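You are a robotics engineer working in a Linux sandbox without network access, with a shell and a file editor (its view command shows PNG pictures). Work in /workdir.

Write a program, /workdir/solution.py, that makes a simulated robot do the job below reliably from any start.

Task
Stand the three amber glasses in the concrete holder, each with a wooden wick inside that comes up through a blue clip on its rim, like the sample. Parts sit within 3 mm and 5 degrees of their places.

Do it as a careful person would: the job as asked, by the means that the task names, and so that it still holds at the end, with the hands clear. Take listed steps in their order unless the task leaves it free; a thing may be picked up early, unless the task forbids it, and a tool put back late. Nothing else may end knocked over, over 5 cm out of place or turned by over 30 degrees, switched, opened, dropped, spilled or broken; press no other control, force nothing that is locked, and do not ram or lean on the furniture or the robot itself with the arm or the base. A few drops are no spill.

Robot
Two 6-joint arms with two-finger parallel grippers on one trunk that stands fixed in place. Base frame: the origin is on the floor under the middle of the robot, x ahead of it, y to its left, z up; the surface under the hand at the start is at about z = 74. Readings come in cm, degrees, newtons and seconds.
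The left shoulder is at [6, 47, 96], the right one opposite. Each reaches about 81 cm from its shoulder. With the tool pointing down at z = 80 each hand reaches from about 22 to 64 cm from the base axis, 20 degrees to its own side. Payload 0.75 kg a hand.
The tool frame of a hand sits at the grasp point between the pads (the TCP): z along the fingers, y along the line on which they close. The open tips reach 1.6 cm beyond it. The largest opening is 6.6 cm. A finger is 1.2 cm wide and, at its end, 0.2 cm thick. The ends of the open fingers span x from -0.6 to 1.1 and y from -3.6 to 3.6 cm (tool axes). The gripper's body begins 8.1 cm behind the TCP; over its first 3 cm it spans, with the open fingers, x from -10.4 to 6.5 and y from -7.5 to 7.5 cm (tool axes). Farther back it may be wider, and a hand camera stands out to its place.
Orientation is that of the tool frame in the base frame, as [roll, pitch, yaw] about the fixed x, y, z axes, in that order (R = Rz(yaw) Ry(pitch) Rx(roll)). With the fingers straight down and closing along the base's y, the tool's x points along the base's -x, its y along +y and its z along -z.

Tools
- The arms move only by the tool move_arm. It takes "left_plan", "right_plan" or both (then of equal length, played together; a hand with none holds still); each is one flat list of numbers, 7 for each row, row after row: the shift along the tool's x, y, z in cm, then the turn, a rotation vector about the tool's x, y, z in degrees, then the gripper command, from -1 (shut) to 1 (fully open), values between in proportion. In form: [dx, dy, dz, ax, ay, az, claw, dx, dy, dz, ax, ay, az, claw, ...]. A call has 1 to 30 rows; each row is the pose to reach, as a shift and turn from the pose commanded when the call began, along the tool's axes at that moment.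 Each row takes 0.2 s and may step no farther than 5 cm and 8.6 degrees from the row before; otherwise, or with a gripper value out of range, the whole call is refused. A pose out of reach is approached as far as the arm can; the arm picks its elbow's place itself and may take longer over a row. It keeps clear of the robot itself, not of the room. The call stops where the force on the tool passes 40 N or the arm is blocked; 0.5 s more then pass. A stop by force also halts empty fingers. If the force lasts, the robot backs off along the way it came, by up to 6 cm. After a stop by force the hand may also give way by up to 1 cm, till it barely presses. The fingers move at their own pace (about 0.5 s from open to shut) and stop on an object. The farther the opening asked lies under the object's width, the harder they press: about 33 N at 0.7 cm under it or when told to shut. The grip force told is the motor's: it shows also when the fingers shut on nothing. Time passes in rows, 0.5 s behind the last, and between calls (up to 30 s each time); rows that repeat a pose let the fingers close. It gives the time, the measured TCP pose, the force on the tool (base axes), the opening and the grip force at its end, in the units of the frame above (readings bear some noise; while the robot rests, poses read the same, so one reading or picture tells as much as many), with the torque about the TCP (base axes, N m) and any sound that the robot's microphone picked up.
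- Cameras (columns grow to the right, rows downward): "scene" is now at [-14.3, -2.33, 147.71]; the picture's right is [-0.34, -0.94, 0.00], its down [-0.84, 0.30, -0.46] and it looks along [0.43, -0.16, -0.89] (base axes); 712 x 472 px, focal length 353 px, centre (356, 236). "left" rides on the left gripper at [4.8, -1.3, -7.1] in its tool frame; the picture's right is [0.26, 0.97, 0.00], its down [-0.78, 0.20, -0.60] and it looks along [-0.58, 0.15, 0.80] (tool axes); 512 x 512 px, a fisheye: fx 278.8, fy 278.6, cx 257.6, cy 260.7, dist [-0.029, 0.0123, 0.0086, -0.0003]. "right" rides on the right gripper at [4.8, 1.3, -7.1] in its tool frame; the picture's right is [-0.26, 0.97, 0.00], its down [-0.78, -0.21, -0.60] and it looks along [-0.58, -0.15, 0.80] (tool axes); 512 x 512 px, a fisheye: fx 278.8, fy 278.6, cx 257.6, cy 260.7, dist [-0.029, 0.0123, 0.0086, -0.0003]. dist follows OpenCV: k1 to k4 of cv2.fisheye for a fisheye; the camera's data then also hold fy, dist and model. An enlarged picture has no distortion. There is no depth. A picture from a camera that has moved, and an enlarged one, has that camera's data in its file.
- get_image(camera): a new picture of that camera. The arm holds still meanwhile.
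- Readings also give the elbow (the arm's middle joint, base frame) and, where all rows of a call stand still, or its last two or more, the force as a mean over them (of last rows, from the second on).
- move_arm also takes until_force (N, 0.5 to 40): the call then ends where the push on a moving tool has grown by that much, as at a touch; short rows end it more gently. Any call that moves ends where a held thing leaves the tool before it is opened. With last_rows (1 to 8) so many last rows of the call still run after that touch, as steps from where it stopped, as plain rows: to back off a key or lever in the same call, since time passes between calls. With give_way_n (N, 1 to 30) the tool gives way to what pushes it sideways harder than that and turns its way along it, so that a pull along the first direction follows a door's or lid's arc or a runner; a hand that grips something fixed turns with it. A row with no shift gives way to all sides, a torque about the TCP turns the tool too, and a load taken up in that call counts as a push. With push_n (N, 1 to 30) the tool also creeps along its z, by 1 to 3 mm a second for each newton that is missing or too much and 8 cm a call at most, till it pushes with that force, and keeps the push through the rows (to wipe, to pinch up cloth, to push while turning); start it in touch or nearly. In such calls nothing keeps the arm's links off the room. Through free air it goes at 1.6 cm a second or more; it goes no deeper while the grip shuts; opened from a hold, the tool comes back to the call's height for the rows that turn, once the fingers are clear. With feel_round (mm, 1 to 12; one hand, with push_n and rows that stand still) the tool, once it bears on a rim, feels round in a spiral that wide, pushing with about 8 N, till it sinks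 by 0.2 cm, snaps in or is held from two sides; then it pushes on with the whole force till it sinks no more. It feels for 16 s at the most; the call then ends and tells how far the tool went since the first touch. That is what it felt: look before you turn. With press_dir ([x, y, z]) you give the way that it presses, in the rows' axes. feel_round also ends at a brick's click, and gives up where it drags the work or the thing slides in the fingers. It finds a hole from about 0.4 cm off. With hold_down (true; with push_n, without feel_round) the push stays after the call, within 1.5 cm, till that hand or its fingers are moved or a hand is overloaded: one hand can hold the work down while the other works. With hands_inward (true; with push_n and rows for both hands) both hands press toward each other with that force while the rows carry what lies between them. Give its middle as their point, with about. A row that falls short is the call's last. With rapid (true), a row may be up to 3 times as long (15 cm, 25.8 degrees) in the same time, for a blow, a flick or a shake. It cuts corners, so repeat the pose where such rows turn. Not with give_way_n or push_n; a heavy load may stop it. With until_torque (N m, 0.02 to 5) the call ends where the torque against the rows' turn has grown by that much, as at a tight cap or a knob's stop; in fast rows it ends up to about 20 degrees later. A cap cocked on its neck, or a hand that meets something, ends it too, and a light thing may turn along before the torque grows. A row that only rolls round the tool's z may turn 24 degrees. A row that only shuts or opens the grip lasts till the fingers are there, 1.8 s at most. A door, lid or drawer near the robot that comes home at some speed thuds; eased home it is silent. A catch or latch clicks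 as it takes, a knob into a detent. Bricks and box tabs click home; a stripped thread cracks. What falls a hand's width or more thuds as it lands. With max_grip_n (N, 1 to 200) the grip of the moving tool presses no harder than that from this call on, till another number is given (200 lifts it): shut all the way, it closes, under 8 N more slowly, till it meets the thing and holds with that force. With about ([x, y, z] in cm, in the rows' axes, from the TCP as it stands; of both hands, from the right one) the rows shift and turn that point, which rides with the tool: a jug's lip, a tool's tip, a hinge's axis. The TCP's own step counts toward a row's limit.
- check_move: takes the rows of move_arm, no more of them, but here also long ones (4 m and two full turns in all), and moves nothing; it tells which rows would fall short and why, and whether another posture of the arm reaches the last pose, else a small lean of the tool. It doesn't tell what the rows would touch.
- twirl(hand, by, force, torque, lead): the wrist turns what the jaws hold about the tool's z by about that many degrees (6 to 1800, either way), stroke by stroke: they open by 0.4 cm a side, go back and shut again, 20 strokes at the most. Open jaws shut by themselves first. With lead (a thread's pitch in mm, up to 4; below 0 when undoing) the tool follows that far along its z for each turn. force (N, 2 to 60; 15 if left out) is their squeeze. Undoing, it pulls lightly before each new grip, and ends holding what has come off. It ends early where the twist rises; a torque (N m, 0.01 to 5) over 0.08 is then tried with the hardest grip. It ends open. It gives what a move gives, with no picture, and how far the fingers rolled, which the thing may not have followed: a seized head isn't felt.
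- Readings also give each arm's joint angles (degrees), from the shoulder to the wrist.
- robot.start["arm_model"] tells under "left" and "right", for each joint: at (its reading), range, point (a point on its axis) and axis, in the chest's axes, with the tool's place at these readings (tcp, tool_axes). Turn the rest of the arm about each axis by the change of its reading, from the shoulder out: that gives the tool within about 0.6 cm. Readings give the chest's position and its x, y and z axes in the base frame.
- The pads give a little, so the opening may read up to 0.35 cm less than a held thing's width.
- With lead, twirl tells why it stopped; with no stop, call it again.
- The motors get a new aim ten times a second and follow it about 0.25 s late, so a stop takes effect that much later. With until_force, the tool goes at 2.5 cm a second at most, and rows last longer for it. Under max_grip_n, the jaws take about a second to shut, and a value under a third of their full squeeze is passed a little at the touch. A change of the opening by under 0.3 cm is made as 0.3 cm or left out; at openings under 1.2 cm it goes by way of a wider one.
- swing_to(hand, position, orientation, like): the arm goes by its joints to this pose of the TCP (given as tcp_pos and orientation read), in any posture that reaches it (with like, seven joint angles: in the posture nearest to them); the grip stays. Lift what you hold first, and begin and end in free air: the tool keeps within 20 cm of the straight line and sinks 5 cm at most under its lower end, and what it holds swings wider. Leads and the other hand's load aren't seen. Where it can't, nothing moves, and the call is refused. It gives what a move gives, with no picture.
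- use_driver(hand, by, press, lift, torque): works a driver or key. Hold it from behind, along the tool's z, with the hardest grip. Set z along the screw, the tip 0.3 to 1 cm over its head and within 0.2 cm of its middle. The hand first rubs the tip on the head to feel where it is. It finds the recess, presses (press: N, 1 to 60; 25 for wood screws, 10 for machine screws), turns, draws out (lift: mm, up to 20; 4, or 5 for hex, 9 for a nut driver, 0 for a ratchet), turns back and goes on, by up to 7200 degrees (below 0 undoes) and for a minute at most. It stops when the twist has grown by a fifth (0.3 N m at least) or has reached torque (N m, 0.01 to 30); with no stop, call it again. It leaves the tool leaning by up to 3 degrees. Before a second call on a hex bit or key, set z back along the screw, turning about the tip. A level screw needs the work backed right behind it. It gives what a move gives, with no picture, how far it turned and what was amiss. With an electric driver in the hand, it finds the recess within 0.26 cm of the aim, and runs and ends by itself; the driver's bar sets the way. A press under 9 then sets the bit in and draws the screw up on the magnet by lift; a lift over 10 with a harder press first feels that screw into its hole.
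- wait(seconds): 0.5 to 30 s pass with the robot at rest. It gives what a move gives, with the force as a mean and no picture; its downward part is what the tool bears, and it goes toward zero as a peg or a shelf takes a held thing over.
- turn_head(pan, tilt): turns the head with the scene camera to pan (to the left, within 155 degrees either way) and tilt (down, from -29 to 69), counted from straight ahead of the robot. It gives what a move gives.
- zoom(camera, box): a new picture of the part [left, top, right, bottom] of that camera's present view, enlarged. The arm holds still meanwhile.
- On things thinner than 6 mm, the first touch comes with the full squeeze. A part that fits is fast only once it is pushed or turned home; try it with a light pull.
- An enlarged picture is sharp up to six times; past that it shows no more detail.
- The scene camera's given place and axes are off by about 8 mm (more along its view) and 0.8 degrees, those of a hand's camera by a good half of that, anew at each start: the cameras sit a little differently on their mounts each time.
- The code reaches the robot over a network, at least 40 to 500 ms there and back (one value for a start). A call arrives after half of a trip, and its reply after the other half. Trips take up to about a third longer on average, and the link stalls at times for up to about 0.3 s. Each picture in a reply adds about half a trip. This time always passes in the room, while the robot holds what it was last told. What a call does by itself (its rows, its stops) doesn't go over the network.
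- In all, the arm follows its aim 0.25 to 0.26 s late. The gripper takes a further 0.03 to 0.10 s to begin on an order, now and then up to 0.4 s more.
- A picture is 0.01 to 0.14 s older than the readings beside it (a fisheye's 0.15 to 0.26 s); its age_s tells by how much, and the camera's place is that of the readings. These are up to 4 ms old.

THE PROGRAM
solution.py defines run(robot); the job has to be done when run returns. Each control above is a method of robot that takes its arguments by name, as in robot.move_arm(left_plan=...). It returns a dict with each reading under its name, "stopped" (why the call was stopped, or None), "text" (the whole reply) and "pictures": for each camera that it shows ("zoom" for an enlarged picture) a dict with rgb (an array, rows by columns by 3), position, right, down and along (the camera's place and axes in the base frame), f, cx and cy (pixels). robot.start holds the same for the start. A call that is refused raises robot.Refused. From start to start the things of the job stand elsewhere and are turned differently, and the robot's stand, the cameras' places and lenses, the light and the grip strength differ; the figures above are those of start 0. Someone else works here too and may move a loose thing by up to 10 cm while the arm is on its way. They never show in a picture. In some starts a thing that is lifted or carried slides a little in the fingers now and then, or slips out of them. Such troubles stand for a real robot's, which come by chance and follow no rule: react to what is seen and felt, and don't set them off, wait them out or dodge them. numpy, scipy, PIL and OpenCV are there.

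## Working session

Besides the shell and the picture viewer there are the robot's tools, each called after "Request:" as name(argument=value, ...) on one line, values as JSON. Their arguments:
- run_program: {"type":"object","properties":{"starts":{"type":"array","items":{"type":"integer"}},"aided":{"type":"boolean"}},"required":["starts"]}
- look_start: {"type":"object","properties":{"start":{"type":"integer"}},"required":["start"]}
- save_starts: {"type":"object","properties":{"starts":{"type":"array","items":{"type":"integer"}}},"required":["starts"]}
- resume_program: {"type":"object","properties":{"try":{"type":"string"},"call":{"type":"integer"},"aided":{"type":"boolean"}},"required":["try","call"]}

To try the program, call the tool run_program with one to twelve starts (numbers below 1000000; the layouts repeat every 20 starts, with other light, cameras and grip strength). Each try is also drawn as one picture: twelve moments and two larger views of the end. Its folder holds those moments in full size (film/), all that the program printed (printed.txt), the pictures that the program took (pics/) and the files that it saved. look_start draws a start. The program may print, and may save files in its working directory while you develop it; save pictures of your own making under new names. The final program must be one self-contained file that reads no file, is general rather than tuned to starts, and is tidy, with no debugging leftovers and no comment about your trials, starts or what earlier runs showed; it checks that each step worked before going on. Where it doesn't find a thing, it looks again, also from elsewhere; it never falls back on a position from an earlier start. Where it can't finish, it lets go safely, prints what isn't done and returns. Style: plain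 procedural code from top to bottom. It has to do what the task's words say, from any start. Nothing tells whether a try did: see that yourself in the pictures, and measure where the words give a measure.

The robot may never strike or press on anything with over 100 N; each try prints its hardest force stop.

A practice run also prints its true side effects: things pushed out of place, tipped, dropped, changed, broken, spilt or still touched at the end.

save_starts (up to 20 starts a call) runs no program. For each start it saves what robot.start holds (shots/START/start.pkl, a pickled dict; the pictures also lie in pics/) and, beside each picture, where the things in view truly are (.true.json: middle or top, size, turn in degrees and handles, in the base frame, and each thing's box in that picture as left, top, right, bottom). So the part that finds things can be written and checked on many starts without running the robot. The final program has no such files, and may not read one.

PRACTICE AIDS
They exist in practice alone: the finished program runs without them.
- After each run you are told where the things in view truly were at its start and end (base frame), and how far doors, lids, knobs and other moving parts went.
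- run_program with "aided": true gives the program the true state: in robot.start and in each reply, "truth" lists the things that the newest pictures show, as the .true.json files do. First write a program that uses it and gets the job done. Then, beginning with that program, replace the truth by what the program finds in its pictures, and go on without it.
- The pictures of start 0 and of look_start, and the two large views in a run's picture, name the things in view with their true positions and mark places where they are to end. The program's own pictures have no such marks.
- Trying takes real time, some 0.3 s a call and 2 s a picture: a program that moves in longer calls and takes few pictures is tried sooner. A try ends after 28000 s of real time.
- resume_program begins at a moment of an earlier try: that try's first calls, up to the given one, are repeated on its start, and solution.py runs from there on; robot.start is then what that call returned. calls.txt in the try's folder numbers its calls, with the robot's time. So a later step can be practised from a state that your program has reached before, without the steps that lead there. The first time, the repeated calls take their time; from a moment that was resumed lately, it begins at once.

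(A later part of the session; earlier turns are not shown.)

```bash
cd /workdir && cat src/p2.py
```

```text
# ---------------------------------------------------------------- shapes
# Every thing has its origin in the middle of its top. An outline is a set of edge points, each
# with its direction, its outward side and the colour contrast to be expected across it.

KINDS = ('glass', 'wick', 'clip')
PART = dict(glass='glass', wick='wick', clip='clip', fallen='glass')
HEIGHT = dict(holder=2.2, glass=5.8, wick=9.3, clip=2.2, fallen=5.0)
POCKETS = (-8.2, 0.0, 8.2)
POCKET_DEPTH = 1.0
GLASS_RADIUS = 2.5
GLASS_FLOOR = 0.55
RACK_FLOOR = 0.8
RACK_TOP = 1.8
CLIP_ON_RIM = 1.4                     # from the clip's top down to where it bears

# A fallen glass has its mouth toward +x; this is the glass's own frame in it.
LYING = frame(turn(1, 90), (HEIGHT['glass'] / 2, 0, -GLASS_RADIUS))

DARKER = -np.ones(3) / 3
CONCRETE = np.array([0.3, 0.3, -1.6])
AMBER = np.array([1.0, 0.0, -1.0])
WOOD = np.array([0.9, -1.1, -0.1])
ANY_COLOUR = np.zeros(3)

SIZE = dict(holder=[12.52, 3.99, 2.64], glass=[2.5, 2.23, 2.24, 5.3], wick=[0.6, 0.08, 0.16, 0.35, 8.45, 1.115, 9.17],
            clip=[1.345, 1.38, 1.05, 0.395, 3.11, 2.61, 1.75, 2.92, 0.75, 0.195],
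            fingers=[-0.13, 0.87, 0.0, 0.19, 1.6, -1.93, 1.93, 0.5, 2.3])


def join(outlines):
    return [np.concatenate(column) for column in zip(*outlines)]


def only(outline, wanted):
    return [column[wanted] for column in outline]


def circle(radius, z, count=32, x=0.0):
    angle = np.arange(count) * 2 * np.pi / count
    return np.stack([x + radius * np.cos(angle), radius * np.sin(angle), np.full(count, z)], 1)


def box(xs, ys, zs):
    return np.array([(x, y, z) for x in xs for y in ys for z in zs], float)


def ring_edge(radius, z, contrast, count=60, x=0.0):
    outward = circle(1, 0, count)
    return circle(radius, z, count, x), np.cross(UP, outward), outward, np.tile(contrast, (count, 1))


def straight_edge(a, b, outward, contrast, count):
    a, b = np.array(a, float), np.array(b, float)
    points = a + (b - a) * (np.arange(count)[:, None] + 0.5) / count
    return [points] + [np.tile(v, (count, 1)) for v in ((b - a) / norm(b - a), outward, contrast)]


def silhouette(solids, eye, contrast, pitch, covers=()):
    """Outline of a union of convex solids as seen from the eye, less what the covers hide."""
    ahead = np.concatenate(solids).mean(0) - eye
    ahead /= norm(ahead)
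    across = np.linalg.svd(ahead[None])[2][1:]
    hulls = []
    for corners in list(solids) + list(covers):
        flat = (corners - eye) @ across.T / ((corners - eye) @ ahead)[:, None]
        order = cv2.convexHull(np.float32(flat * 1000), returnPoints=False)[:, 0]
        flat, sides = flat[order], flat[np.roll(order, -1)] - flat[order]
        normals = sides[:, ::-1] * [1, -1] / norm(sides, axis=1)[:, None]
        hulls.append((corners[order], flat, normals, norm(sides, axis=1)))
    outlines = []
    for i, (corners, _, normals, lengths) in enumerate(hulls[:len(solids)]):
        ends = np.r_[0, np.cumsum(lengths)]
        run = np.arange(0, ends[-1], pitch / norm(corners.mean(0) - eye))
        k = np.searchsorted(ends, run, 'right') - 1
        along, outward = (np.roll(corners, -1, 0) - corners)[k], normals[k] @ across
        points = corners[k] + along * ((run - ends[k]) / lengths[k])[:, None]
        beside = points + 0.03 * outward - eye
        beside = beside @ across.T / (beside @ ahead)[:, None]
        free = np.ones(len(points), bool)
        for _, flat, walls, _ in hulls[:i] + hulls[i + 1:]:
            free &= (beside @ walls.T > (flat * walls).sum(1)).any(1)
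        along = along / norm(along, axis=1)[:, None]
        outlines.append((points[free], along[free], outward[free], np.tile(contrast, (free.sum(), 1))))
    return join(outlines)


def holder_outline(eye):
    a, b, r = SIZE['holder']
    outlines = [ring_edge(r, 0, DARKER / 0.08, x=x) for x in POCKETS]
    for s in (-1, 1):
        # A side that faces the eye is darker than the top, and the top is darker than the table.
        outlines.append(straight_edge((-11.5, s * b, 0), (11.5, s * b, 0), (0, s, 0),
                                      (CONCRETE if s * eye[1] < b else -DARKER) / 0.08, 70))
        outlines.append(straight_edge((s * a, -3, 0), (s * a, 3, 0), (s, 0, 0),
                                      (CONCRETE if s * eye[0] < a else -DARKER) / 0.08, 36))
    return join(outlines)


def glass_outline(eye):
    """The rim's two edges, and the floor as far as it shows through the mouth."""
    outer, inner, floor, depth = SIZE['glass']
    ring = ring_edge(floor, -depth, AMBER / 0.15)
    mouth = ring[0] + (eye - ring[0]) * depth / (eye[2] + depth)
    return join([ring_edge(outer, 0, AMBER / 0.22, 120), ring_edge(inner, 0, -AMBER / 0.15, 40),
                 only(ring, norm(mouth, axis=1) < inner - 0.2)])


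def fallen_outline(eye):
    """The very edge of the wall looks clear."""
    solid = np.r_[circle(GLASS_RADIUS - 0.1, -0.05, 24), circle(GLASS_RADIUS - 0.1, 0.05 - HEIGHT['glass'], 24)]
    return silhouette([put(LYING, solid)], eye, (AMBER + DARKER) / 0.3, 0.12)


def held_wick_outline(eye):
    w, t, cut, drop, length, disc, depth = SIZE['wick']
    strip = np.r_[box((-w, w), (-t, t), (-length, -drop)), box((cut - w, w - cut), (-t, t), (0,))]
    return join([silhouette([strip], eye, (WOOD + DARKER / 3) / 0.08, 0.06),
                 silhouette([circle(disc, -depth)], eye, ANY_COLOUR, 0.06, [box((-w, w), (-t, t), (-depth, 0))])])


def wick_outline(eye):
    """A rack or a glass may hide the near half of the foot."""
    outline = held_wick_outline(eye)
    return only(outline, outline[3].any(1) | (outline[0][:, :2] @ eye[:2] < 0))


def wick_end_outline(eye):
    """The part that stands out above a clip."""
    outline = held_wick_outline(eye)
    return only(outline, outline[0][:, 2] > -2.4)


def clip_solids():
    hub, under, top, w, reach, inner, knee, toe, a, b = SIZE['clip']
    solids = [np.r_[circle(hub, -under), circle(hub, -0.08), circle(hub - 0.08, 0)]]
    hook = np.r_[box((-w, w), (inner, reach), (-top, -knee)), box((-w, w), (toe, reach), (-2.2,))]
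    for angle in (0, 120, 240):
        solids += [solid @ turn(2, angle).T for solid in (box((-w, w), (1, reach), (-under, -top)), hook)]
    return solids


def clip_outline(eye):
    return silhouette(clip_solids(), eye, -AMBER / 0.2, 0.08)


def finger_outline(eye):
    xa, xb, ya, yb, z, xc, xd, yc, yd = SIZE['fingers']
    finger = np.r_[box((xa, xb), (ya, yb), (z,)), box((xc, xd), (yc, yd), (-3.5,))] + [0, FULL_GAP / 2, 0]
    outline = join([silhouette([finger * [1, s, 1]], eye, DARKER / 0.25, 0.06) for s in (-1, 1)])
    return only(outline, outline[0][:, 2] > -2.6)


OUTLINE = dict(holder=holder_outline, glass=glass_outline, wick=wick_outline, clip=clip_outline)


# ---------------------------------------------------------------- pictures

def make_view(picture, camera):
    """A picture with its camera's pose; colours are taken relative to the white of the table."""
    rgb = cv2.GaussianBlur(picture['rgb'].astype(np.float32), (0, 0), 0.7)
    brightness = rgb.mean(2)
    rgb /= np.median(rgb[brightness >= np.percentile(brightness, 75)], axis=0)
    return dict(picture, rgb=rgb, clear=np.ones(brightness.shape, np.float32), camera=camera)


def project(view, points):
    """Pixels of points in the base frame."""
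    local = (points - view['camera'][:3, 3]) @ view['camera'][:3, :3]
    if view.get('model') == 'fisheye':
        radius = norm(local[..., :2], axis=-1) + 1e-9
        angle = np.arctan2(radius, local[..., 2])
        scale = angle * np.polyval([*view['dist'][::-1], 1], np.minimum(angle, 1.3) ** 2) / radius
    else:
        scale = 1 / np.maximum(local[..., 2], 1e-3)
    return local[..., :2] * scale[..., None] * [view['f'], view.get('fy', view['f'])] + [view['cx'], view['cy']]


def sample(image, pixels):
    return cv2.remap(image, np.float32(pixels), None, cv2.INTER_LINEAR, borderMode=cv2.BORDER_CONSTANT)


def covered(view, solids):
    """The view with the places of some convex solids left out."""
    clear = view['clear'].copy()
    shares = np.linspace(0, 1, 5)[:, None, None, None]
    for solid in solids:
        pixels = project(view, (solid * shares + solid[:, None] * (1 - shares)).reshape(-1, 3))
        hull = cv2.convexHull(np.int32(np.round(pixels)))
        cv2.fillConvexPoly(clear, hull, 0)
        cv2.polylines(clear, [hull], True, 0, 5)
    return dict(view, clear=clear)


def finger_solids(gap):
    """Both fingers in the tool frame, slice by slice."""
    xa, xb, ya, yb, z, xc, xd, yc, yd = SIZE['fingers']
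    tip, root = box((xa, xb), (ya, yb), (z,)), box((xc, xd), (yc, yd), (-3.5,))
    cuts = [tip + (root - tip) * share + [0, gap / 2, 0] for share in np.linspace(0, 1.5, 7)]
    return [np.r_[a, b] * [1, s, 1] for a, b in zip(cuts, cuts[1:]) for s in (-1, 1)]


def hand_view(arm, picture):
    tool = tool_pose(arm)
    return covered(make_view(picture, tool @ arm['mount']), [put(tool, s) for s in finger_solids(arm['gap'])])


def fit(view, outline, guess, doubt, search):
    """Draw an outline onto the edges of a picture.

    The doubt says how far the guess may be off along and about each of its axes, the search how far
    (cm) edges are sought. Gives the pose and the share of the visible outline that lies on edges.
    """
    pose, stiffness = guess, np.diag(1 / np.square(np.array(doubt, float)))
    widest = max(search * view['f'] / norm(guess[:3, 3] - view['camera'][:3, 3]), 2)
    for spread in np.r_[np.geomspace(widest, 1.2, int(2.5 * np.log(widest)) + 1), 1, 1]:
        points, along, outward, contrast = outline(put(inv(pose), view['camera'][:3, 3]))
        pixels = project(view, put(pose, points))
        normal = (project(view, put(pose, points + 0.01 * along)) - pixels)[:, ::-1] * [1, -1]
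        normal *= np.sign((normal * (project(view, put(pose, points + 0.01 * outward)) - pixels)).sum(1))[:, None]
        normal /= norm(normal, axis=1)[:, None] + 1e-12

        offsets = np.arange(-int(5 * spread) - 8, int(5 * spread) + 9) / 2
        spots = pixels[:, None] + offsets[:, None] * normal[:, None]
        colours, clear = sample(view['rgb'], spots), sample(view['clear'], spots) > 0.99
        change = (colours[:, :-4] - colours[:, 4:]) / (colours[:, abs(offsets) < 4].mean(1, keepdims=True) + 0.1)
        strength = np.where(contrast.any(1)[:, None], (change * contrast[:, None]).sum(2), norm(change, axis=2) / 0.15)
        before, here, after = strength[:, :-2], strength[:, 1:-1], strength[:, 2:]
        edges = np.clip(here, 0, 1) ** 2 * (here >= before) * (here > after) * clear[:, 3:-3]
        places = offsets[3:-3] + 0.25 * np.clip((before - after) / np.minimum(before - 2 * here + after, -1e-9), -1, 1)

        slopes = np.stack([((project(view, put(nudge(pose, 1e-3 * axis), points)) - pixels) * normal).sum(1) / 1e-3
                           for axis in np.eye(6)], 1)
        strayed, step = step_between(guess, pose), np.zeros(6)
        for _ in range(4):
            pull = edges * np.exp(-0.5 * ((places - (slopes @ step)[:, None]) / spread) ** 2)
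            total = pull.sum(1)
            trust = total / (total + 0.15)
            weighted = slopes.T * trust / (2 * spread) ** 2
            aims = (pull * places).sum(1) / (total + 1e-9)
            step = np.linalg.solve(weighted @ slopes + stiffness, weighted @ aims - stiffness @ strayed)
        pose = nudge(pose, step)
    seen = clear[:, len(offsets) // 2]
    view['fit'] = dict(pixels=pixels, normal=normal, trust=trust, seen=seen, miss=aims - slopes @ step, slopes=slopes, points=points, outline=outline)  # DEV
    hits = (trust > 0.6) / (1 + ((aims - slopes @ step) / 1.5) ** 2)
    return pose, hits[seen].sum() / max(seen.sum(), 0.2 * len(seen))


# ---------------------------------------------------------------- finding things

def grid(centre, half, cell):
    xs, ys = (c + np.arange(-h, h + cell / 2, cell) for c, h in zip(centre, np.broadcast_to(half, 2)))
    return np.stack(np.meshgrid(xs, ys, [0.0], indexing='ij'), -1)[:, :, 0]


def colour_map(view, contrast):
    return np.log(view['rgb'] + 0.1) @ np.float32(contrast)


def peaks(scores, places, least, spacing):
    """The places of the best scores, best first, with their cells."""
    scores, found = scores.copy(), []
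    while scores.max() > least and len(found) < 20:
        cell = np.unravel_index(scores.argmax(), scores.shape)
        found.append((places[cell], scores[cell], cell))
        scores[norm(places - places[cell], axis=2) < spacing] = least
    return found


def spot_holder(view, centre, half, yaws):
    """Rough pose of the holder, by matching its outline to the picture as seen from above."""
    cell, top = 0.25, TABLE + HEIGHT['holder']
    places = grid(centre, np.add(half, 14), cell) + top * UP
    pixels = project(view, places)
    slope = np.array(np.gradient(cv2.GaussianBlur(sample(colour_map(view, DARKER), pixels), (0, 0), 1.2)))
    slope *= (cv2.erode(sample(view['clear'], pixels), np.ones((5, 5))) > 0.99) / (norm(slope, axis=0) + 0.02)
    best = []
    for yaw in yaws:
        points, _, outward, contrast = holder_outline(put(inv(upright(*centre[:2], top, yaw)), view['camera'][:3, 3]))
        rows, columns = np.int32(np.round(points @ turn(2, yaw).T / cell) + 56).T[:2]
        inward = outward @ turn(2, yaw).T * np.sign(contrast[:, 2:])
        score = 0
        for axis in (0, 1):
            kernel = np.zeros((113, 113), np.float32)
            np.add.at(kernel, (rows, columns), inward[:, axis] / len(points))
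            score = score + cv2.matchTemplate(slope[axis], kernel, cv2.TM_CCORR)
        row, column = np.unravel_index(score.argmax(), score.shape)
        best.append((score.max(), upright(*places[row + 56, column + 56], yaw)))
    return max(best, key=lambda entry: entry[0])[1]


def spot_glasses(view, centre, half, top):
    """Rims: thin rings that are more amber, darker or (in glare) brighter than both their sides."""
    cell, margin = 0.1, 30
    places = grid(centre, np.add(half, margin * cell), cell) + top * UP
    pixels = project(view, places)
    amber, dark = (sample(colour_map(view, contrast), pixels) for contrast in (AMBER, DARKER))
    maps = np.array([amber / 0.15, dark / 0.15, -dark / 0.1])
    rows, columns = np.subtract(amber.shape, 2 * margin)
    score = 0
    for ray in circle(1, 0, 36):
        inner, rim, outer = (maps[:, a:a + rows, b:b + columns] for a, b in
                             (margin + np.int32(np.round(radius * ray[:2] / cell)) for radius in (2.1, 2.4, 2.7)))
        score = score + np.clip((rim - np.maximum(inner, outer)).max(0), 0, 1) / 36
    core = (slice(margin, -margin),) * 2
    score = score * np.clip(cv2.blur(amber, (31, 31))[core] / 0.15, 0, 1)
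    return [(upright(*place), value) for place, value, _ in peaks(score, places[core], 0.3, 4)]


def spot_wicks(view, centre, half, top):
    """Wicks: upright brown strips that end at the given height."""
    places = grid(centre, half, 0.12) + top * UP
    sideways = np.cross(places - view['camera'][:3, 3], UP)
    sideways *= 0.9 / (norm(sideways, axis=2, keepdims=True) + 1e-9)
    wood, score = colour_map(view, WOOD), 0
    for z, weight in [(z, 0.1) for z in np.linspace(-7.6, -0.9, 8)] + [(-0.2, 0.2), (0.7, -0.15), (1.3, -0.15)]:
        left, middle, right = (sample(wood, project(view, places + z * UP + s * sideways)) for s in (-1, 0, 1))
        ridge = np.minimum((middle - np.minimum(np.maximum(left, right), 0.38)) / 0.15, (middle - 0.2) / 0.2)
        score = score + weight * np.clip(ridge, 0, 1) * (middle > np.minimum(left, right) + 0.05)
    return [(upright(*place), value) for place, value, _ in peaks(cv2.blur(score, (2, 2)), places, 0.5, 1.5)]


def spot_clips(view, centre, half, top):
    """Clips: blue patches of the size of a hub and its arms."""
    places = grid(centre, np.add(half, 3), 0.15) + (top - 0.8) * UP
    blue = np.float32(sample(colour_map(view, -AMBER), project(view, places)) > 0.45)
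    score = cv2.GaussianBlur(blue, (0, 0), 8)[20:-20, 20:-20]
    return [(upright(*place[:2], top), value) for place, value, _ in peaks(score, places[20:-20, 20:-20], 0.3, 4)]


def spot_fallen(view, centre, half, top):
    """Glasses on their sides: deep amber patches of their size."""
    places = grid(centre, np.add(half, 6), 0.2) + (top - GLASS_RADIUS) * UP
    amber = np.clip(sample(colour_map(view, AMBER), project(view, places)) / 0.6 - 0.5, 0, 1)
    score = (cv2.GaussianBlur(amber, (0, 0), 7) - cv2.GaussianBlur(amber, (0, 0), 20))[30:-30, 30:-30]
    return [(upright(*place[:2], top), value) for place, value, _ in peaks(score, places[30:-30, 30:-30], 0.2, 4)]


SPOT = dict(glass=spot_glasses, wick=spot_wicks, clip=spot_clips, fallen=spot_fallen)


def clip_yaw(view, pose):
    """The three arms give the turn to within 120 degrees."""
    angles = np.arange(0, 360, 5)
    spots = turn(2, angles) @ np.array([(0, r, -1.1) for r in (1.9, 2.3, 2.7)]).T
    blue = sample(colour_map(view, -AMBER), project(view, put(pose, spots.transpose(0, 2, 1)))) > 0.45
    return pose @ upright(0, 0, 0, np.degrees(np.angle(blue.sum(1) @ np.exp(3j * np.radians(angles)))) / 3)


def clip_slot(view, pose):
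    """Of the three ways in which the arms fit, the one with the slot along x."""
    poses = [pose @ upright(0, 0, 0, yaw) for yaw in (0, 120, 240)]
    top = np.median(sample(view['rgb'], project(view, put(pose, circle(1.1, 0)))[None])[0], axis=0)
    slot = box((-0.65, -0.5, -0.35, 0.35, 0.5, 0.65), (-0.08, 0, 0.08), (0,))
    return max(poses, key=lambda p: abs(sample(view['rgb'], project(view, put(p, slot))[None]) - top).sum())


def mouth_first(view, pose):
    """A fallen glass with its mouth toward +x. Seen from the base's side, the far end is far yellower."""
    if put(inv(pose), view['camera'][:3, 3])[0] > 0:
        pose = pose @ upright(0, 0, 0, 180)
    discs = [np.concatenate([circle(radius, z, 12) for radius in (0.5, 1, 1.5)]) for z in (0, -HEIGHT['glass'])]
    far, near = np.median(sample(colour_map(view, (-1, 2, -1)), project(view, put(pose @ LYING, discs))), axis=1)
    note('mouth', far=far, near=near, call=view['call'], pose=pose)  # DEV
    return pose if far - near > 0.17 else pose @ upright(0, 0, 0, 180)


def best_fit(view, outline, guesses, doubt, *searches):
    fits = [fit(view, outline, guess, doubt, search) for guess in guesses for search in searches]
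    return max(fits, key=lambda found: found[1])


def refine(view, kind, pose):
    """Exact pose of a thing from its rough place, with the quality of the match."""
    if kind == 'glass':
        return fit(view, glass_outline, pose, (1, 1, 0.4, 3, 3, 0.1), 0.5)
    if kind == 'clip':
        pose, quality = fit(view, clip_outline, clip_yaw(view, pose), (1, 1, 0.4, 4, 4, 20), 0.6)
        return clip_slot(view, pose), quality
    turned = [pose @ upright(0, 0, 0, yaw) for yaw in range(0, 180, 30)]
    if kind == 'fallen':
        return best_fit(view, fallen_outline, turned, (1, 1, 0.15, 0.1, 1, 15), 0.7)
    return best_fit(view, wick_outline, turned, (0.7, 0.7, 0.25, 0.7, 0.7, 25), 0.2)


def find(view, kind, guess, half, least):
    """Things of a kind within half cm of the guess and at its height, the clearest first."""
    places = [guess] + [pose for pose, _ in SPOT[kind](view, guess[:2, 3], half, guess[2, 3])]
    found = []
    for pose, quality in sorted((refine(view, kind, place) for place in places), key=lambda entry: -entry[1]):
        if quality > least and abs(pose[2, 3] - guess[2, 3]) < 1.2 and all(apart(pose, p) > 2.5 for p in found):
            found.append(pose)
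    return found


def find_holder(view, centre, half, yaws, doubt):
    pose, _ = fit(view, holder_outline, spot_holder(view, centre, half, yaws), doubt, 1.2)
    return fit(view, holder_outline, pose, doubt, 0.5)
```

```bash
cd /workdir && cat src/p3.py src/dev.py
```

```text
# ---------------------------------------------------------------- planning
# The bench holds the arms, the holder's pose and the things. A thing has a kind, a pose and, once
# it is in its place, the number of its pocket as its seat.

AZIMUTHS = np.arange(-180, 180, 10)
TILTS = np.r_[-40, 0:40:5, 50]
STEEP = (TILTS[:, None] < 0) | (TILTS[:, None] > 35)   # going from one to the other stands a fallen glass up
GRIP_POINT = np.array([0.37, 0.0, 1.1])
GRIP = dict(glass=dict(depth=1.7, width=4.92, wide=6.6, loose=6.0, force=22),
            wick=dict(depth=0.9, width=0.1, wide=2.8, loose=2.2, force=25),
            clip=dict(depth=0.35, width=2.5, wide=4.4, loose=4.0, force=18),
            fallen=dict(depth=2.5, width=4.92, wide=6.6, loose=6.3, force=22))
RADIUS = dict(glass=2.5, wick=0.7, clip=3.1, fallen=3.8)
SEATED_TOP = dict(glass=HEIGHT['glass'] - POCKET_DEPTH,
                  wick=GLASS_FLOOR + HEIGHT['wick'] - POCKET_DEPTH,
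                  clip=HEIGHT['glass'] + CLIP_ON_RIM - POCKET_DEPTH)
LOOSE_TOP = {kind: TABLE + HEIGHT[kind] + RACK_FLOOR * (kind == 'wick') for kind in PART}
ABOVE_ALL = TABLE + 15


def seat_pose(bench, seat, kind):
    return raised(upright(*put(bench['holder'], (POCKETS[seat], 0, 0))), SEATED_TOP[kind])


def seated(bench, seat, kind):
    return next((thing for thing in bench['things'] if thing['seat'] == seat and thing['kind'] == kind), None)


def on_holder(bench, pose):
    return all(abs(put(inv(bench['holder']), pose[:3, 3])[:2]) < SIZE['holder'][:2])


def stack_at(bench, pose):
    return [thing for thing in bench['things'] if apart(thing['pose'], pose) < 2]


def obstacles(bench, spared=()):
    """Everything on the table as upright cylinders: x, y, top and radius."""
    rows = [(*put(bench['holder'], (x, 0, 0)), 4.6) for x in (-10, -5, 0, 5, 10)] + bench['fixtures']
    return np.array(rows + [(*thing['pose'][:3, 3], RADIUS[thing['kind']]) for thing in bench['things']
                            if not any(thing is other for other in spared)])


def hand_points(gap):
    """Points on those sides of the hand that can meet something."""
    return np.concatenate(finger_solids(gap) + [box((-3, 0, 3), np.linspace(-7.5, 7.5, 9), (-8.1,)),
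                                                box((4, 6.8), (-3, -1, 1, 3), (-6.4, -8.7, -11)),
                                                box((-10.4, -8, -5.5), (-2.5, 0, 2.5), (-8.1,))])


def put_all(poses, points):
    return np.einsum('...ij,nj->...ni', poses[..., :3, :3], points) + poses[..., None, :3, 3]


def bare(bench, points):
    """For each point, whether the head's camera shows bare table under it."""
    pixels = project(bench['scene'], points * [1, 1, 0] + TABLE * UP)
    colours = sample(bench['scene']['rgb'], pixels.reshape(len(pixels), -1, 2)).reshape(points.shape)
    return (colours.min(-1) > 0.7) & (np.ptp(colours, axis=-1) < 0.2)


def clearance(poses, points, blocks):
    """For each pose, the least distance of its points from the cylinders."""
    points = put_all(poses, points)
    least = np.full(points.shape[:-2], np.inf)
    for x, y, top, radius in blocks:
        beside = np.hypot(points[..., 0] - x, points[..., 1] - y) - radius
        least = np.minimum(least, np.maximum(beside, points[..., 2] - top).min(-1))
    return least


def rolling(pose, angle):
    """The motion that rolls a fallen glass about its own axis; a hand can do so to lean away from something."""
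    axis = raised(pose, -GLASS_RADIUS)
    return axis @ frame(turn(0, angle)) @ inv(axis)


def grip_pose(kind, pose, azimuth, tilt, roll):
    """The tool's pose on a thing; arrays of azimuths and tilts give an array of poses."""
    axes = hand_axes(azimuth, tilt)
    depth = GRIP[kind]['depth'] - 0.4 * abs(np.sin(np.radians(tilt)))
    poses = np.tile(np.eye(4), axes.shape[:-2] + (1, 1))
    poses[..., :3, :3] = axes
    poses[..., :3, 3] = pose[:3, 3] - np.multiply.outer(depth, UP) - axes @ GRIP_POINT
    return rolling(pose, roll) @ poses


def grip_costs(bench, kind, pose, spared, roll=0):
    """How awkward it is to hold a thing at this place, for each arm, tilt and azimuth."""
    poses = grip_pose(kind, pose, AZIMUTHS, TILTS[:, None], roll)
    room = clearance(poses, hand_points(GRIP[kind]['wide']), obstacles(bench, spared))
    # A steep hand's body comes low: behind the holder, among other people's things, it needs bare table.
    body = put_all(poses, box((-10.4, 6.8), (-3, 0, 3), (-6.4, -8.1, -11)))
    safe = bare(bench, body) | (body[..., 2] > TABLE + 12) | (body[..., 0] < bench['holder'][0, 3] + 3)
    allowed = ~STEEP | safe.all(-1)
    costs = []
    for arm in bench['arms']:
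        ends = np.array([poses, raised(poses, 7)])
        waist, shoulder, _, forearm, pitch, _ = np.moveaxis(inverse(arm, ends), -1, 0)
        stretch = norm(wrist_of(arm, ends), axis=-1).max(0)
        twist = wrap(AZIMUTHS - arm['side'] * waist[0])
        cost = ((TILTS[:, None] / 25) ** 2 + (twist / 90) ** 2 + np.maximum(stretch - 55.5, 0) ** 2 / 5
                + np.maximum(2.2 - room, 0) ** 2 * 1.5)
        for setback in bench['setbacks']:
            if setback['kind'] == kind and setback['arm'] is arm and apart(setback['pose'], pose) < 2.5:
                cost += 4 * np.exp(-(wrap(AZIMUTHS - setback['azimuth']) / 25) ** 2
                                   - ((TILTS[:, None] - setback['tilt']) / 15) ** 2)
        possible = (allowed & (stretch < STRETCH - 0.8) & (stretch > 24) & (room > 0.4) & (abs(twist) < 115)
                    & (abs(AZIMUTHS) < 165) & ((shoulder < 67) & (abs(forearm) < 80) & (pitch > 20) & (pitch < 112)).all(0))
        costs.append(np.where(possible, cost, np.inf))
    return np.array(costs)


def pick_costs(costs, kind, yaw):
    """A wick is taken by its faces; a fallen glass by its sides, and a steep hand leans toward its mouth."""
    askew = abs(wrap(AZIMUTHS - yaw, 180))
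    if kind == 'fallen':
        wrong_end = STEEP & (TILTS[:, None] * np.cos(np.radians(AZIMUTHS - yaw)) > 0)
        return np.where((askew > 8) | wrong_end, np.inf, costs)
    if kind == 'wick':
        costs = costs + np.where(askew < 22, (askew / 12) ** 2, np.inf)
    return np.where(STEEP, np.inf, costs)


def best_move(picks, places, turns):
    """The cheapest way from one place to another, the hand turning by one of the given angles."""
    turns = np.asarray(turns)
    ends = np.int32(np.round(wrap(AZIMUTHS[:, None] + turns) / 10 + 18)) % len(AZIMUTHS)
    total = picks[..., None] + places[..., ends]
    arm, tilt, start, way = np.unravel_index(total.argmin(), total.shape)
    return dict(cost=total.min(), arm=arm, tilt=TILTS[tilt], roll=0, start=AZIMUTHS[start],
                end=wrap(AZIMUTHS[start] + turns[way]))


def final_turns(bench, seat, kind, yaw):
    """A clip's slot must end along its wick; glasses and wicks may end turned anyhow."""
    if kind != 'clip':
        return AZIMUTHS
    return yaw_of(seated(bench, seat, 'wick')['pose']) - yaw + np.array([0, 180])


def free_spots(bench, thing, nearby):
    """Bare places on the near side of the holder for setting a thing down: five in the middle, some close by."""
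    places = grid((bench['holder'][0, 3] - 13, 0), (6, 38), 2).reshape(-1, 3) + TABLE * UP
    patch = places[:, None] + np.concatenate([circle(radius, 0, 16) for radius in (1, 2.5, 4)])
    blocks = obstacles(bench, [thing])
    room = (norm(places[:, None, :2] - blocks[:, :2], axis=2) - blocks[:, 3]).min(1)
    free, spots = bare(bench, patch).all(1) & (room > 4), []
    for y, count in ((0, 5), (thing['pose'][1, 3], nearby)):
        merit = free * (150 + 2 * np.minimum(room, 7) - abs(places[:, 1] - y) - 0.3 * places[:, 0])
        spots += [place for place, _, _ in peaks(merit[None], places[None], 0, 5)[:count]]
    return [upright(*place[:2], TABLE + HEIGHT[thing['kind']]) for place in np.unique(spots, axis=0)]


def plan_rescue(bench, thing):
    """A fallen glass is stood up on a free spot, or first laid there in a handier way."""
    yaw, spots = yaw_of(thing['pose']), free_spots(bench, thing, 14)
    lying = [grip_costs(bench, 'fallen', spot, [thing]) for spot in spots]
    standing = [np.where(STEEP, costs[:, ::-1], np.inf) for costs in lying]
    moves, anywhere = [dict(cost=np.inf)], np.min(standing, axis=0, initial=np.inf)
    for roll in (0, 20, -20):
        picks = pick_costs(grip_costs(bench, 'fallen', thing['pose'], [thing], roll), 'fallen', yaw) + abs(roll) / 8
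        for spot, laid, stood in zip(spots, lying, standing):
            moves.append(dict(best_move(picks, stood, AZIMUTHS), roll=roll, stand=True,
                              place=upright(*spot[:2, 3], LOOSE_TOP['glass'])))
            for angle in AZIMUTHS[::2]:
                first = best_move(picks, laid, [angle])
                then = best_move(pick_costs(laid, 'fallen', yaw + angle), anywhere, AZIMUTHS)
                moves.append(dict(first, roll=roll, cost=first['cost'] + 5 + then['cost'], place=spot))
    return dict(min(moves, key=lambda move: move['cost']), seat=None)


def plan_move(bench, thing, seat):
    """The next move of a thing toward a seat: straight there, or to a spot for another grip.

    Without a seat the thing is only set aside.
    """
    kind, yaw = thing['kind'], yaw_of(thing['pose'])
    if kind == 'fallen' and not any(arm['load'] is thing for arm in bench['arms']):
        return plan_rescue(bench, thing)
    picks = pick_costs(grip_costs(bench, kind, thing['pose'], [thing] + stack_at(bench, thing['pose'])), kind, yaw)
    for number, arm in enumerate(bench['arms']):
        if arm['load'] is thing:
            azimuth, tilt = hand_angles(tool_pose(arm))[0], hand_angles(inv(arm['hold']))[1]
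            picks[:] = np.inf
            picks[number, abs(TILTS - tilt).argmin(), abs(wrap(AZIMUTHS - azimuth)).argmin()] = 0
    best = dict(cost=np.inf)
    if seat is not None:
        target = seat_pose(bench, seat, kind)
        places = grip_costs(bench, kind, target, [thing] + stack_at(bench, target))
        best = dict(best_move(picks, places, final_turns(bench, seat, kind, yaw)), seat=seat, place=target)
    for spot in free_spots(bench, thing, 2) if best['cost'] > 6 else []:
        there = grip_costs(bench, kind, spot, [thing])
        for angle in AZIMUTHS[::2]:
            first = best_move(picks, there, [angle])
            cost = first['cost'] + 5
            if seat is not None:
                cost += best_move(pick_costs(there, kind, first['end']), places,
                                  final_turns(bench, seat, kind, yaw + angle))['cost']
            if cost < best['cost']:
                best = dict(first, cost=cost, seat=None, place=spot)
    return best


def view_pose(arm, point, height, swing=0, extra=0):
    """A pose from which the hand's camera sees a point from some height above it."""
    for tilt in range(0, 45, 5):
        axes = hand_axes(heading(point - arm['shoulder']) + swing, min(tilt + extra, 40))
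        ray = axes @ [-0.4, 0, 0.92]
        pose = frame(axes, point + ray * height / ray[2] - axes @ arm['mount'][:3, 3])
        if norm(wrist_of(arm, pose)) < STRETCH - 1.5:
            break
    return within_reach(arm, raised(pose, max(ABOVE_ALL - pose[2, 3], 0)))


def travel(robot, bench, arm, goal, margin=1.6):
    """Rise, cross over at the lowest height that leaves the margin and sink to the goal."""
    start, load = tool_pose(arm), arm['load']
    points, lowest = hand_points(arm['gap']), ABOVE_ALL * (apart(start, goal) > 3)
    if load:
        foot = np.concatenate([circle(max(RADIUS[load['kind']], 1.1) * share, -HEIGHT[load['kind']], 12) for share in (0, 0.5, 1)])
        points, lowest = np.r_[points, put(arm['hold'], foot)], 0
    blocks = np.r_[obstacles(bench, [load]), [(0, 0, TABLE, 200)]]
    for height in np.arange(max(min(start[2, 3], goal[2, 3]), lowest), TABLE + 30, 0.7):
        ends = [raised(pose, max(height - pose[2, 3], 0)) for pose in (start, goal)]
        ends = [pose if norm(wrist_of(arm, pose)) < STRETCH else within_reach(arm, pose) for pose in ends]
        if clearance(np.array(blend(arm, *ends, np.linspace(0, 1, 30))), points, blocks).min() > margin:
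            break
    return glide(robot, arm, ends + [goal], 2.5 if load else 4.0)


def park(robot, bench, arm):
    if apart(tool_pose(arm), park_pose(arm)) > 3:
        travel(robot, bench, arm, park_pose(arm))


def call_arm(robot, bench, arm):
    """One arm works at a time; the other waits at the side."""
    for other in bench['arms']:
        if other is not arm:
            park(robot, bench, other)
    return arm


def aim_camera(robot, bench, point, height, swing=0, extra=0, arm=None):
    """Bring an empty hand, the nearer one unless told which, to where its camera sees a point."""
    empty = [other for other in bench['arms'] if not other['load']]
    arm = call_arm(robot, bench, arm or min(empty, key=lambda other: norm(point - other['shoulder'])))
    if arm['claw'] < 1:
        set_fingers(robot, arm, FULL_GAP)
    travel(robot, bench, arm, view_pose(arm, point, height, swing, extra))
    return arm

# ---------------------------------------------------------------- development harness
import pickle, time, traceback
np.set_printoptions(precision=2, suppress=True, linewidth=170)
DEV = dict(calls=[], notes=[], n=0, truth=None)
class Spy:
    def __init__(s, r):
        s.r = r; s.start = r.start; s.Refused = r.Refused
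        DEV['calls'].append(('start', {}, s.strip(r.start))); DEV['truth'] = r.start.get('truth')
    def strip(s, r):
        r = dict(r); r['pictures'] = {k: {a: b for a, b in p.items() if a != 'rgb'} for k, p in r.get('pictures', {}).items()}
        return r
    def __getattr__(s, name):
        def f(**kw):
            r = getattr(s.r, name)(**kw); DEV['n'] += 1
            for p in r.get('pictures', {}).values(): p['call'] = DEV['n']
            if r.get('truth') is not None: DEV['truth'] = r['truth']
            DEV['calls'].append((name, kw, s.strip(r)))
            return r
        return f
def note(tag, **kw):
    DEV['notes'].append((tag, DEV['n'], pickle.loads(pickle.dumps(kw))))
def say(*a, **k):
    DEV.setdefault('said', []).append(' '.join(map(str, (DEV['n'], *a))))
    if str(a[0]).strip() not in ('check', 'glass', 'wick', 'clip', 'calibrated', 'survey'): print(DEV['n'], *a)
_run = run
def run(robot):
    t = time.process_time()
    try: _run(Spy(robot))
    except Exception: print(traceback.format_exc())
    print('calls', DEV['n'], 'cpu', round(time.process_time() - t))
    pickle.dump(DEV, open('dev.pkl', 'wb'))
```

```bash
cd /workdir && sed -n 1,330p src/p4.py
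```

```text
# ---------------------------------------------------------------- taking stock

FLAT = (2, 2, 0.01, 0.01, 0.01, 5)
HOLDER_VIEWS = ((22, 0, 0), (21, 50, 0), (19, 20, 20), (26, -25, 15), (21, -50, 0))
SWINGS = (0, 40, -40)


def hand_picture(robot, arm):
    return robot.get_image(camera=arm['hand'])['pictures'][arm['hand']]


def look(robot, arm):
    return hand_view(arm, hand_picture(robot, arm))


def scene_view(robot, bench):
    """Two enlarged pictures side by side that show the table, with the empty hands out of the way."""
    for arm in bench['arms']:
        if not arm['load']:
            park(robot, bench, arm)
    whole = robot.start['pictures']['scene']
    rows, columns = whole['rgb'].shape[:2]
    width = int(0.68 * whole['f'])
    height = round(width * rows / columns)
    top = (rows - height) // 2
    left, right = (robot.zoom(camera='scene', box=[x, top, x + width, top + height])['pictures']['zoom']
                   for x in (columns // 2 - width, columns // 2))
    axes = Rotation.from_matrix(np.stack([left[name] for name in ('right', 'down', 'along')], 1)).as_matrix()
    return make_view(dict(left, rgb=np.hstack([left['rgb'], right['rgb']])),
                     frame(axes, left['position'] + bench['scene_shift']))


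def sight_holder(robot, bench, arm):
    """See the holder from all round with one hand; the fingers in view tell how its camera sits."""
    shots = []
    for height, swing, extra in HOLDER_VIEWS:
        aim_camera(robot, bench, bench['holder'][:3, 3], height, swing, extra, arm)
        shots.append((arm['q'], hand_picture(robot, arm)))
    slips = [step_between(np.eye(4), fit(make_view(picture, arm['mount']), finger_outline, np.eye(4),
                                         (0.4, 0.4, 0.4, 0.35, 0.35, 0.35), 0.8)[0]) for _, picture in shots]
    arm['mount'] = inv(nudge(np.eye(4), np.median(slips, axis=0))) @ arm['mount']
    sights, holder = [], bench['holder']
    for q, picture in shots:
        view = hand_view(dict(arm, q=q), picture)
        fits = [find_holder(view, holder[:2, 3], (half, half), yaw_of(holder) + np.arange(-9, 10, 3), (2, 2, 2, 15, 15, 15))
                for half in (2, 4, 7)]
        pose, quality = max(fits, key=lambda entry: entry[1])
        note('sight', arm=dict(arm, q=q), call=picture['call'], pose=pose, quality=quality)  # DEV
        if quality > 0.72:
            sights.append((q, inv(view['camera']) @ pose))
    return sights


def calibrate(robot, bench):
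    """Find the joints' zero errors with which all sightings agree on where the holder is."""
    arms, rough = bench['arms'], bench['holder']
    sights = [(i, *sight) for i in (1, 0) for sight in sight_holder(robot, bench, arms[i])]

    def unpack(x):
        mounts = [nudge(np.eye(4), np.r_[0, 0, 0, slip]) @ arm['mount'] for arm, slip in zip(arms, x[12:18].reshape(2, 3))]
        return x[:12].reshape(2, 6), mounts, upright(x[18], x[19], rough[2, 3], x[20])

    def misses(x):
        zeros, mounts, holder = unpack(x)
        errors = [step_between(holder, forward(arms[i], q + zeros[i]) @ mounts[i] @ seen) for i, q, seen in sights]
        return np.r_[x[:12] / 2, x[12:18] / 0.3, (np.reshape(errors, (-1, 6)) / (0.08, 0.08, 0.1, 0.7, 0.3, 0.2)).ravel()]

    result = least_squares(misses, np.r_[np.zeros(18), rough[:2, 3], yaw_of(rough)], loss='soft_l1', f_scale=2)
    agreeing = [i for (i, _, _), miss in zip(sights, result.fun[18:].reshape(-1, 6)) if norm(miss) < 6]
    say('calibrated', len(sights), len(agreeing), round(result.cost))  # DEV
    if min(agreeing.count(0), agreeing.count(1)) < 3:
        return False
    zeros, mounts, bench['holder'] = unpack(result.x)
    for arm, zero, mount in zip(arms, zeros, mounts):
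        arm.update(zero=zero, mount=mount)
    bench['scene_shift'] = bench['holder'][:3, 3] - rough[:3, 3]
    note('calibrated', bench=dict(bench, scene=None), misses=misses(result.x))  # DEV
    return True


def follow_holder(bench):
    """If the head's camera shows that the holder has been moved, take it there with all that is on it."""
    old, ends = bench['holder'], box((-12, 12), (0,), (0,))
    new, quality = find_holder(bench['scene'], old[:2, 3], (12, 12), yaw_of(old) + np.arange(-45, 46, 5), FLAT)
    note('holder', quality=quality, shift=norm(put(new, ends) - put(old, ends), axis=1).max())  # DEV
    if quality > 0.35 and norm(put(new, ends) - put(old, ends), axis=1).max() > 0.7:
        say('holder moved', new[:2, 3])  # DEV
        for thing in bench['things']:
            if on_holder(bench, thing['pose']):
                thing['pose'] = new @ inv(old) @ thing['pose']
        bench['holder'] = new


def on_a_glass(view, pose):
    """Whether there is amber under the arms of a clip."""
    ring = put(pose, np.array([circle(radius, -CLIP_ON_RIM) for radius in (1.8, 2.2)]))
    return (sample(colour_map(view, AMBER), project(view, ring)) > 0.2).mean() > 0.33


def table_area(bench):
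    return (bench['holder'][0, 3] - 4, 2), (19, 55)


def mark_sample(bench):
    """The sample is the glass that has a clip on it already; it is left alone."""
    for pose, _ in spot_clips(bench['scene'], *table_area(bench), TABLE + 8.4):
        if on_a_glass(bench['scene'], pose):
            bench['samples'].append(pose)
            bench['fixtures'] += [(*pose[:2, 3], TABLE + 11.2, 3.3), (*pose[:2, 3], TABLE + 1.5, 8)]


def times_missed(bench, kind, pose):
    """How often a hand's camera has failed to find such a thing here."""
    return sum(missed == kind and apart(place, pose) < 2.5 for missed, place in bench['misses'])


def spot_loose(view, kind, centre, half):
    """Poses of what looks like a loose thing of this kind, the likeliest first."""
    if kind == 'wick':
        return find(view, kind, upright(*centre, LOOSE_TOP[kind]), half, 0.72)
    if kind == 'clip':
        return [pose for pose, _ in spot_clips(view, centre, half, LOOSE_TOP[kind]) if not on_a_glass(view, pose)]
    rated = [(refine(view, shape, pose)[1] * weight, *pose[:2, 3]) for shape, weight in (('glass', 1), ('fallen', 0.58))
             for pose, _ in SPOT[shape](view, centre, half, LOOSE_TOP[shape])]
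    return [upright(x, y, LOOSE_TOP[kind]) for quality, x, y in sorted(rated, reverse=True) if quality > 0.28]


def mind_holder(bench, view, kind, pose):
    """A thing that shows over the holder stands on it, so it is higher and nearer than one on the table."""
    eye, top = view['camera'][:3, 3], bench['holder'][2, 3] + HEIGHT[kind] - POCKET_DEPTH / 2
    higher = frame(pose[:3, :3], eye + (pose[:3, 3] - eye) * (top - eye[2]) / (pose[2, 3] - eye[2]))
    return higher if on_holder(bench, higher) else pose


def add_loose(bench, view, centre, half, before=()):
    """Fill up the list of things from a view; a thing that was known before keeps its exact pose."""
    for kind in KINDS:
        alike = [thing for thing in bench['things'] if PART[thing['kind']] == kind]
        for pose in spot_loose(view, kind, centre, half) if len(alike) < 3 else []:
            pose = mind_holder(bench, view, kind, pose)
            if (len(alike) == 3 or times_missed(bench, kind, pose) >= len(SWINGS)
                    or any(apart(pose, other) < 4 for other in bench['samples'])
                    or any(apart(pose, other['pose']) < (4.3 if kind == 'glass' else 2.5) for other in alike)):
                continue
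            known = [thing for thing in before if PART[thing['kind']] == kind and apart(thing['pose'], pose) < 2]
            alike.append(known[0] if known else dict(kind=kind, pose=pose, seat=None))
            bench['things'].append(alike[-1])
            if kind == 'wick' and not known and not on_holder(bench, pose):
                bench['fixtures'].append((*pose[:2, 3], TABLE + RACK_TOP, 3.2))


def survey(robot, bench):
    """List the things on the table anew from the head's camera."""
    bench['scene'] = scene_view(robot, bench)
    follow_holder(bench)
    before = bench['things']
    bench['things'] = [thing for thing in before if thing['seat'] is not None
                       or on_holder(bench, thing['pose']) and times_missed(bench, thing['kind'], thing['pose']) < len(SWINGS)]
    add_loose(bench, bench['scene'], *table_area(bench), before)
    note('survey', bench=dict(bench, scene=None))  # DEV
    say('survey', *(sum(t['kind'] == k and t['seat'] is None for t in bench['things']) for k in KINDS), 'sample', len(bench['samples']))  # DEV


def search_table(robot, bench):
    """Look over the table with the hands' cameras for what the head's camera didn't show."""
    spots = [bench['holder'][:2, 3], (49, -11), (49, -32), (33, -32), (33, -11), (33, 11), (33, 32), (49, 32), (49, 11)]
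    for x, y in spots:
        if len(bench['things']) < 3 * len(KINDS):
            add_loose(bench, look(robot, aim_camera(robot, bench, np.array([x, y, TABLE]), 30)), (x, y), (12, 14))


def set_up(robot, bench):
    """Find the holder, calibrate the arms on it and take stock; tells whether that worked."""
    for arm in bench['arms']:
        anchor(robot, arm)
        glide(robot, arm, [park_pose(arm)], 4)
    for pan in (0, 0, 20, -20):
        robot.turn_head(pan=pan, tilt=53)
        bench['holder'], quality = find_holder(scene_view(robot, bench), (45, 0), (20, 30), range(0, 180, 6), FLAT)
        note('holder', quality=quality, shift=0)  # DEV
        if quality > 0.35 and calibrate(robot, bench):
            bench['scene'] = scene_view(robot, bench)
            mark_sample(bench)
            add_loose(bench, bench['scene'], *table_area(bench))
            note('survey', bench=dict(bench, scene=None))  # DEV
            return True
    return False


# ---------------------------------------------------------------- checking

def sound_parts(view, bench, seat):
    """How many of a seat's things, counted from the glass up, this view shows to sit as they should."""
    glass, wick, clip = (seated(bench, seat, kind) for kind in KINDS)
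    note('check', glass=glass, wick=wick, clip=clip, camera=view['camera'], call=view['call'])  # DEV
    if clip:
        hub, hub_quality = best_fit(view, clip_outline, [clip['pose']], (0.4, 0.4, 0.4, 5, 5, 10), 0.25, 0.5)
        guess = raised(upright(*hub[:3, 3], yaw_of(hub)), SEATED_TOP['wick'] - SEATED_TOP['clip'])
        _, end_quality = fit(view, wick_end_outline, guess, (0.15, 0.1, 0.2, 1, 1, 5), 0.3)
        view = covered(view, [put(hub, solid) for solid in clip_solids()])
    rim, quality = fit(view, glass_outline, glass['pose'], (0.4, 0.4, 0.3, 4, 4, 0.1), 0.5)
    sunk = rim[2, 3] - seat_pose(bench, seat, 'glass')[2, 3]
    say(' check', seat, 'rim %.2f lean %.1f z %.2f' % (quality, lean_of(rim), sunk))  # DEV
    if quality < 0.45 or lean_of(rim) > 4.5 or abs(sunk) > 0.6:
        return 0
    if not wick:
        glass['pose'] = upright(*rim[:3, 3])
        return 1
    if not clip:
        guess = upright(*rim[:3, 3] + (SEATED_TOP['wick'] - SEATED_TOP['glass']) * UP, yaw_of(wick['pose']))
        top, quality = fit(view, wick_outline, guess, (0.3, 0.3, 0.03, 0.3, 0.3, 0.2), 0.2)
        say(' check', seat, 'wick %.2f' % quality, (top - rim)[:2, 3])  # DEV
        if quality > 0.5:
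            wick['pose'] = frame(position=(glass['pose'] - rim)[:3, 3]) @ top
        return 1 + (quality > 0.5 and apart(top, rim) < 0.25)
    say(' check', seat, 'clip %.2f end %.2f lean %.1f' % (hub_quality, end_quality, lean_of(hub)), (hub - rim)[:3, 3])  # DEV
    if hub_quality < 0.55 or end_quality < 0.55:
        return 1
    return 2 + (apart(hub, rim) < 0.4 and abs(hub[2, 3] - rim[2, 3] - CLIP_ON_RIM) < 0.3 and lean_of(hub) < 4.5)


def check_seat(robot, bench, seat, arm=None):
    """Look at a seat, from further sides if in doubt. What sits amiss, and all above it, counts as loose."""
    stack = [thing for thing in (seated(bench, seat, kind) for kind in KINDS) if thing]
    sound = sound_parts(look(robot, arm), bench, seat) if arm else 0
    for swing in SWINGS:
        if sound < len(stack):
            view = look(robot, aim_camera(robot, bench, stack[0]['pose'][:3, 3], 15, swing))
            sound = max(sound, sound_parts(view, bench, seat))
    for thing in stack[sound:]:
        say('amiss', seat, thing['kind'])  # DEV
        thing['seat'] = None
    return sound == len(stack)


def check_seats(robot, bench):
    order = sorted(range(3), key=lambda seat: seat_pose(bench, seat, 'glass')[1, 3])
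    return all([check_seat(robot, bench, seat) for seat in order])


# ---------------------------------------------------------------- handling

ENTRY_DEPTH = dict(glass=POCKET_DEPTH, wick=HEIGHT['glass'] - GLASS_FLOOR, clip=SEATED_TOP['wick'] - SEATED_TOP['glass'])


def relocate(view, thing, half):
    """Update a loose thing from a hand's view; tells whether it is still about where it was."""
    found = find(view, thing['kind'], thing['pose'], half, 0.48 if PART[thing['kind']] == 'glass' else 0.6)
    found = sorted((pose for pose in found if apart(pose, thing['pose']) < 1.5 * half),
                   key=lambda pose: apart(pose, thing['pose']))
    note('relocate', thing=thing, found=found, camera=view['camera'], call=view['call'])  # DEV
    if found:
        reverse = thing['kind'] == 'fallen' and found[0][:3, 0] @ thing['pose'][:3, 0] < 0
        thing['pose'] = found[0] @ upright(0, 0, 0, 180 * reverse)
    return bool(found)


def cross_sights(sights):
    """Two views from different sides tell where a wick is, and so whether it is on the table, in the rack or on it."""
    normals = np.array([np.cross(UP, pose[:3, 3] - view['camera'][:3, 3])[:2] for view, pose in sights])
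    place = np.linalg.solve(normals, [normal @ pose[:2, 3] for normal, (_, pose) in zip(normals, sights)])
    options = []
    for floor in (0, RACK_FLOOR, RACK_TOP):
        for _, seen in sights:
            guess = upright(*place, TABLE + floor + HEIGHT['wick'], yaw_of(seen))
            fits = [fit(view, wick_outline, guess, (0.06, 0.06, 0.06, 0.3, 0.3, 5), 0.15) for view, _ in sights]
            options.append((fits[0][1] + fits[1][1], guess))
    note('cross', options=options, sights=[(view['call'], pose) for view, pose in sights])  # DEV
    return max(options, key=lambda option: option[0])[1]


def examine_fallen(robot, bench, thing, arm, view):
    """Whether a glass lies here on its side. Two more views, along its axis, must agree on where its mouth is."""
    floor = bench['holder'][2, 3] if on_holder(bench, thing['pose']) else TABLE
    lying, poses = dict(kind='fallen', pose=upright(*thing['pose'][:2, 3], floor + HEIGHT['fallen'])), []
    if not relocate(view, lying, 3.5):
        return False
    middle = lying['pose'][:3, 3] - GLASS_RADIUS * UP
    swing = wrap(yaw_of(lying['pose']) - heading(middle - arm['shoulder']), 180)
    for side in (12, -12):
        view = look(robot, aim_camera(robot, bench, middle, 15, swing + side, 15, arm))
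        sight = view['camera'][:3, 3] - middle
        if not relocate(view, lying, 1.5) or abs(sight @ lying['pose'][:3, 0]) < 0.33 * norm(sight):
            return False
        poses.append(mouth_first(view, lying['pose']))
    say('fallen', poses[1][:3, 3], yaw_of(poses[0]), yaw_of(poses[1]))  # DEV
    if abs(wrap(yaw_of(poses[0]) - yaw_of(poses[1]))) > 12:
        return False
    thing.update(kind='fallen', pose=poses[1])
    return True


def examine(robot, bench, thing, arm):
    """Look at a thing from near, and from other sides after each miss; tells whether it is there."""
    kind, pose, sights = thing['kind'], thing['pose'], []
    swing = SWINGS[times_missed(bench, kind, pose) % len(SWINGS)]
    for side in (30, -30) if kind == 'wick' else (0,):
        view = look(robot, aim_camera(robot, bench, pose[:3, 3] - 0.3 * HEIGHT[kind] * UP, 17, swing + side, 10, arm))
        if relocate(view, thing, 2.5):
            sights.append((view, thing['pose']))
    if len(sights) == 2 and apart(sights[0][1], sights[1][1]) < 2.2:
        thing['pose'] = cross_sights(sights)
    if sights or kind == 'glass' and examine_fallen(robot, bench, thing, arm, view):
        return True
    say('not seen', kind, pose[:2, 3])  # DEV
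    bench['misses'].append((kind, pose))
    return False


def gap_fits(arm, kind):
    return abs(arm['gap'] - GRIP[kind]['width']) < 0.45


def measure_hold(view, arm):
    """Find how the held thing sits in the fingers; tells whether it is there."""
    kind, tool = arm['load']['kind'], tool_pose(arm)
    guess = tool @ arm['hold']
    if kind == 'wick':
        swung = [nudge(guess, np.array([0, 0, 0, 0, angle, 0])) for angle in range(-15, 16, 3)]
        pose, quality = best_fit(view, held_wick_outline, swung, (0.2, 0.05, 0.3, 1, 4, 0.1), 0.4)
    elif kind == 'glass':
        if put(inv(guess), view['camera'][:3, 3])[2] < 1:      # from the side the rim doesn't show
            return gap_fits(arm, kind)
        slid = [nudge(guess, np.array([0, 0, -drop, 0, angle, 0])) for drop in (0, 0.6, 1.2, 1.8) for angle in (0, 18, -18)]
        pose, quality = best_fit(dict(view, clear=np.ones_like(view['clear'])), glass_outline, slid,
                                 (0.4, 0.08, 0.4, 1, 6, 0.1), 0.15, 0.4)
    elif kind == 'clip':
        pose, quality = best_fit(view, clip_outline, [guess], (0.3, 0.3, 0.3, 5, 5, 6), 0.2, 0.4)
```

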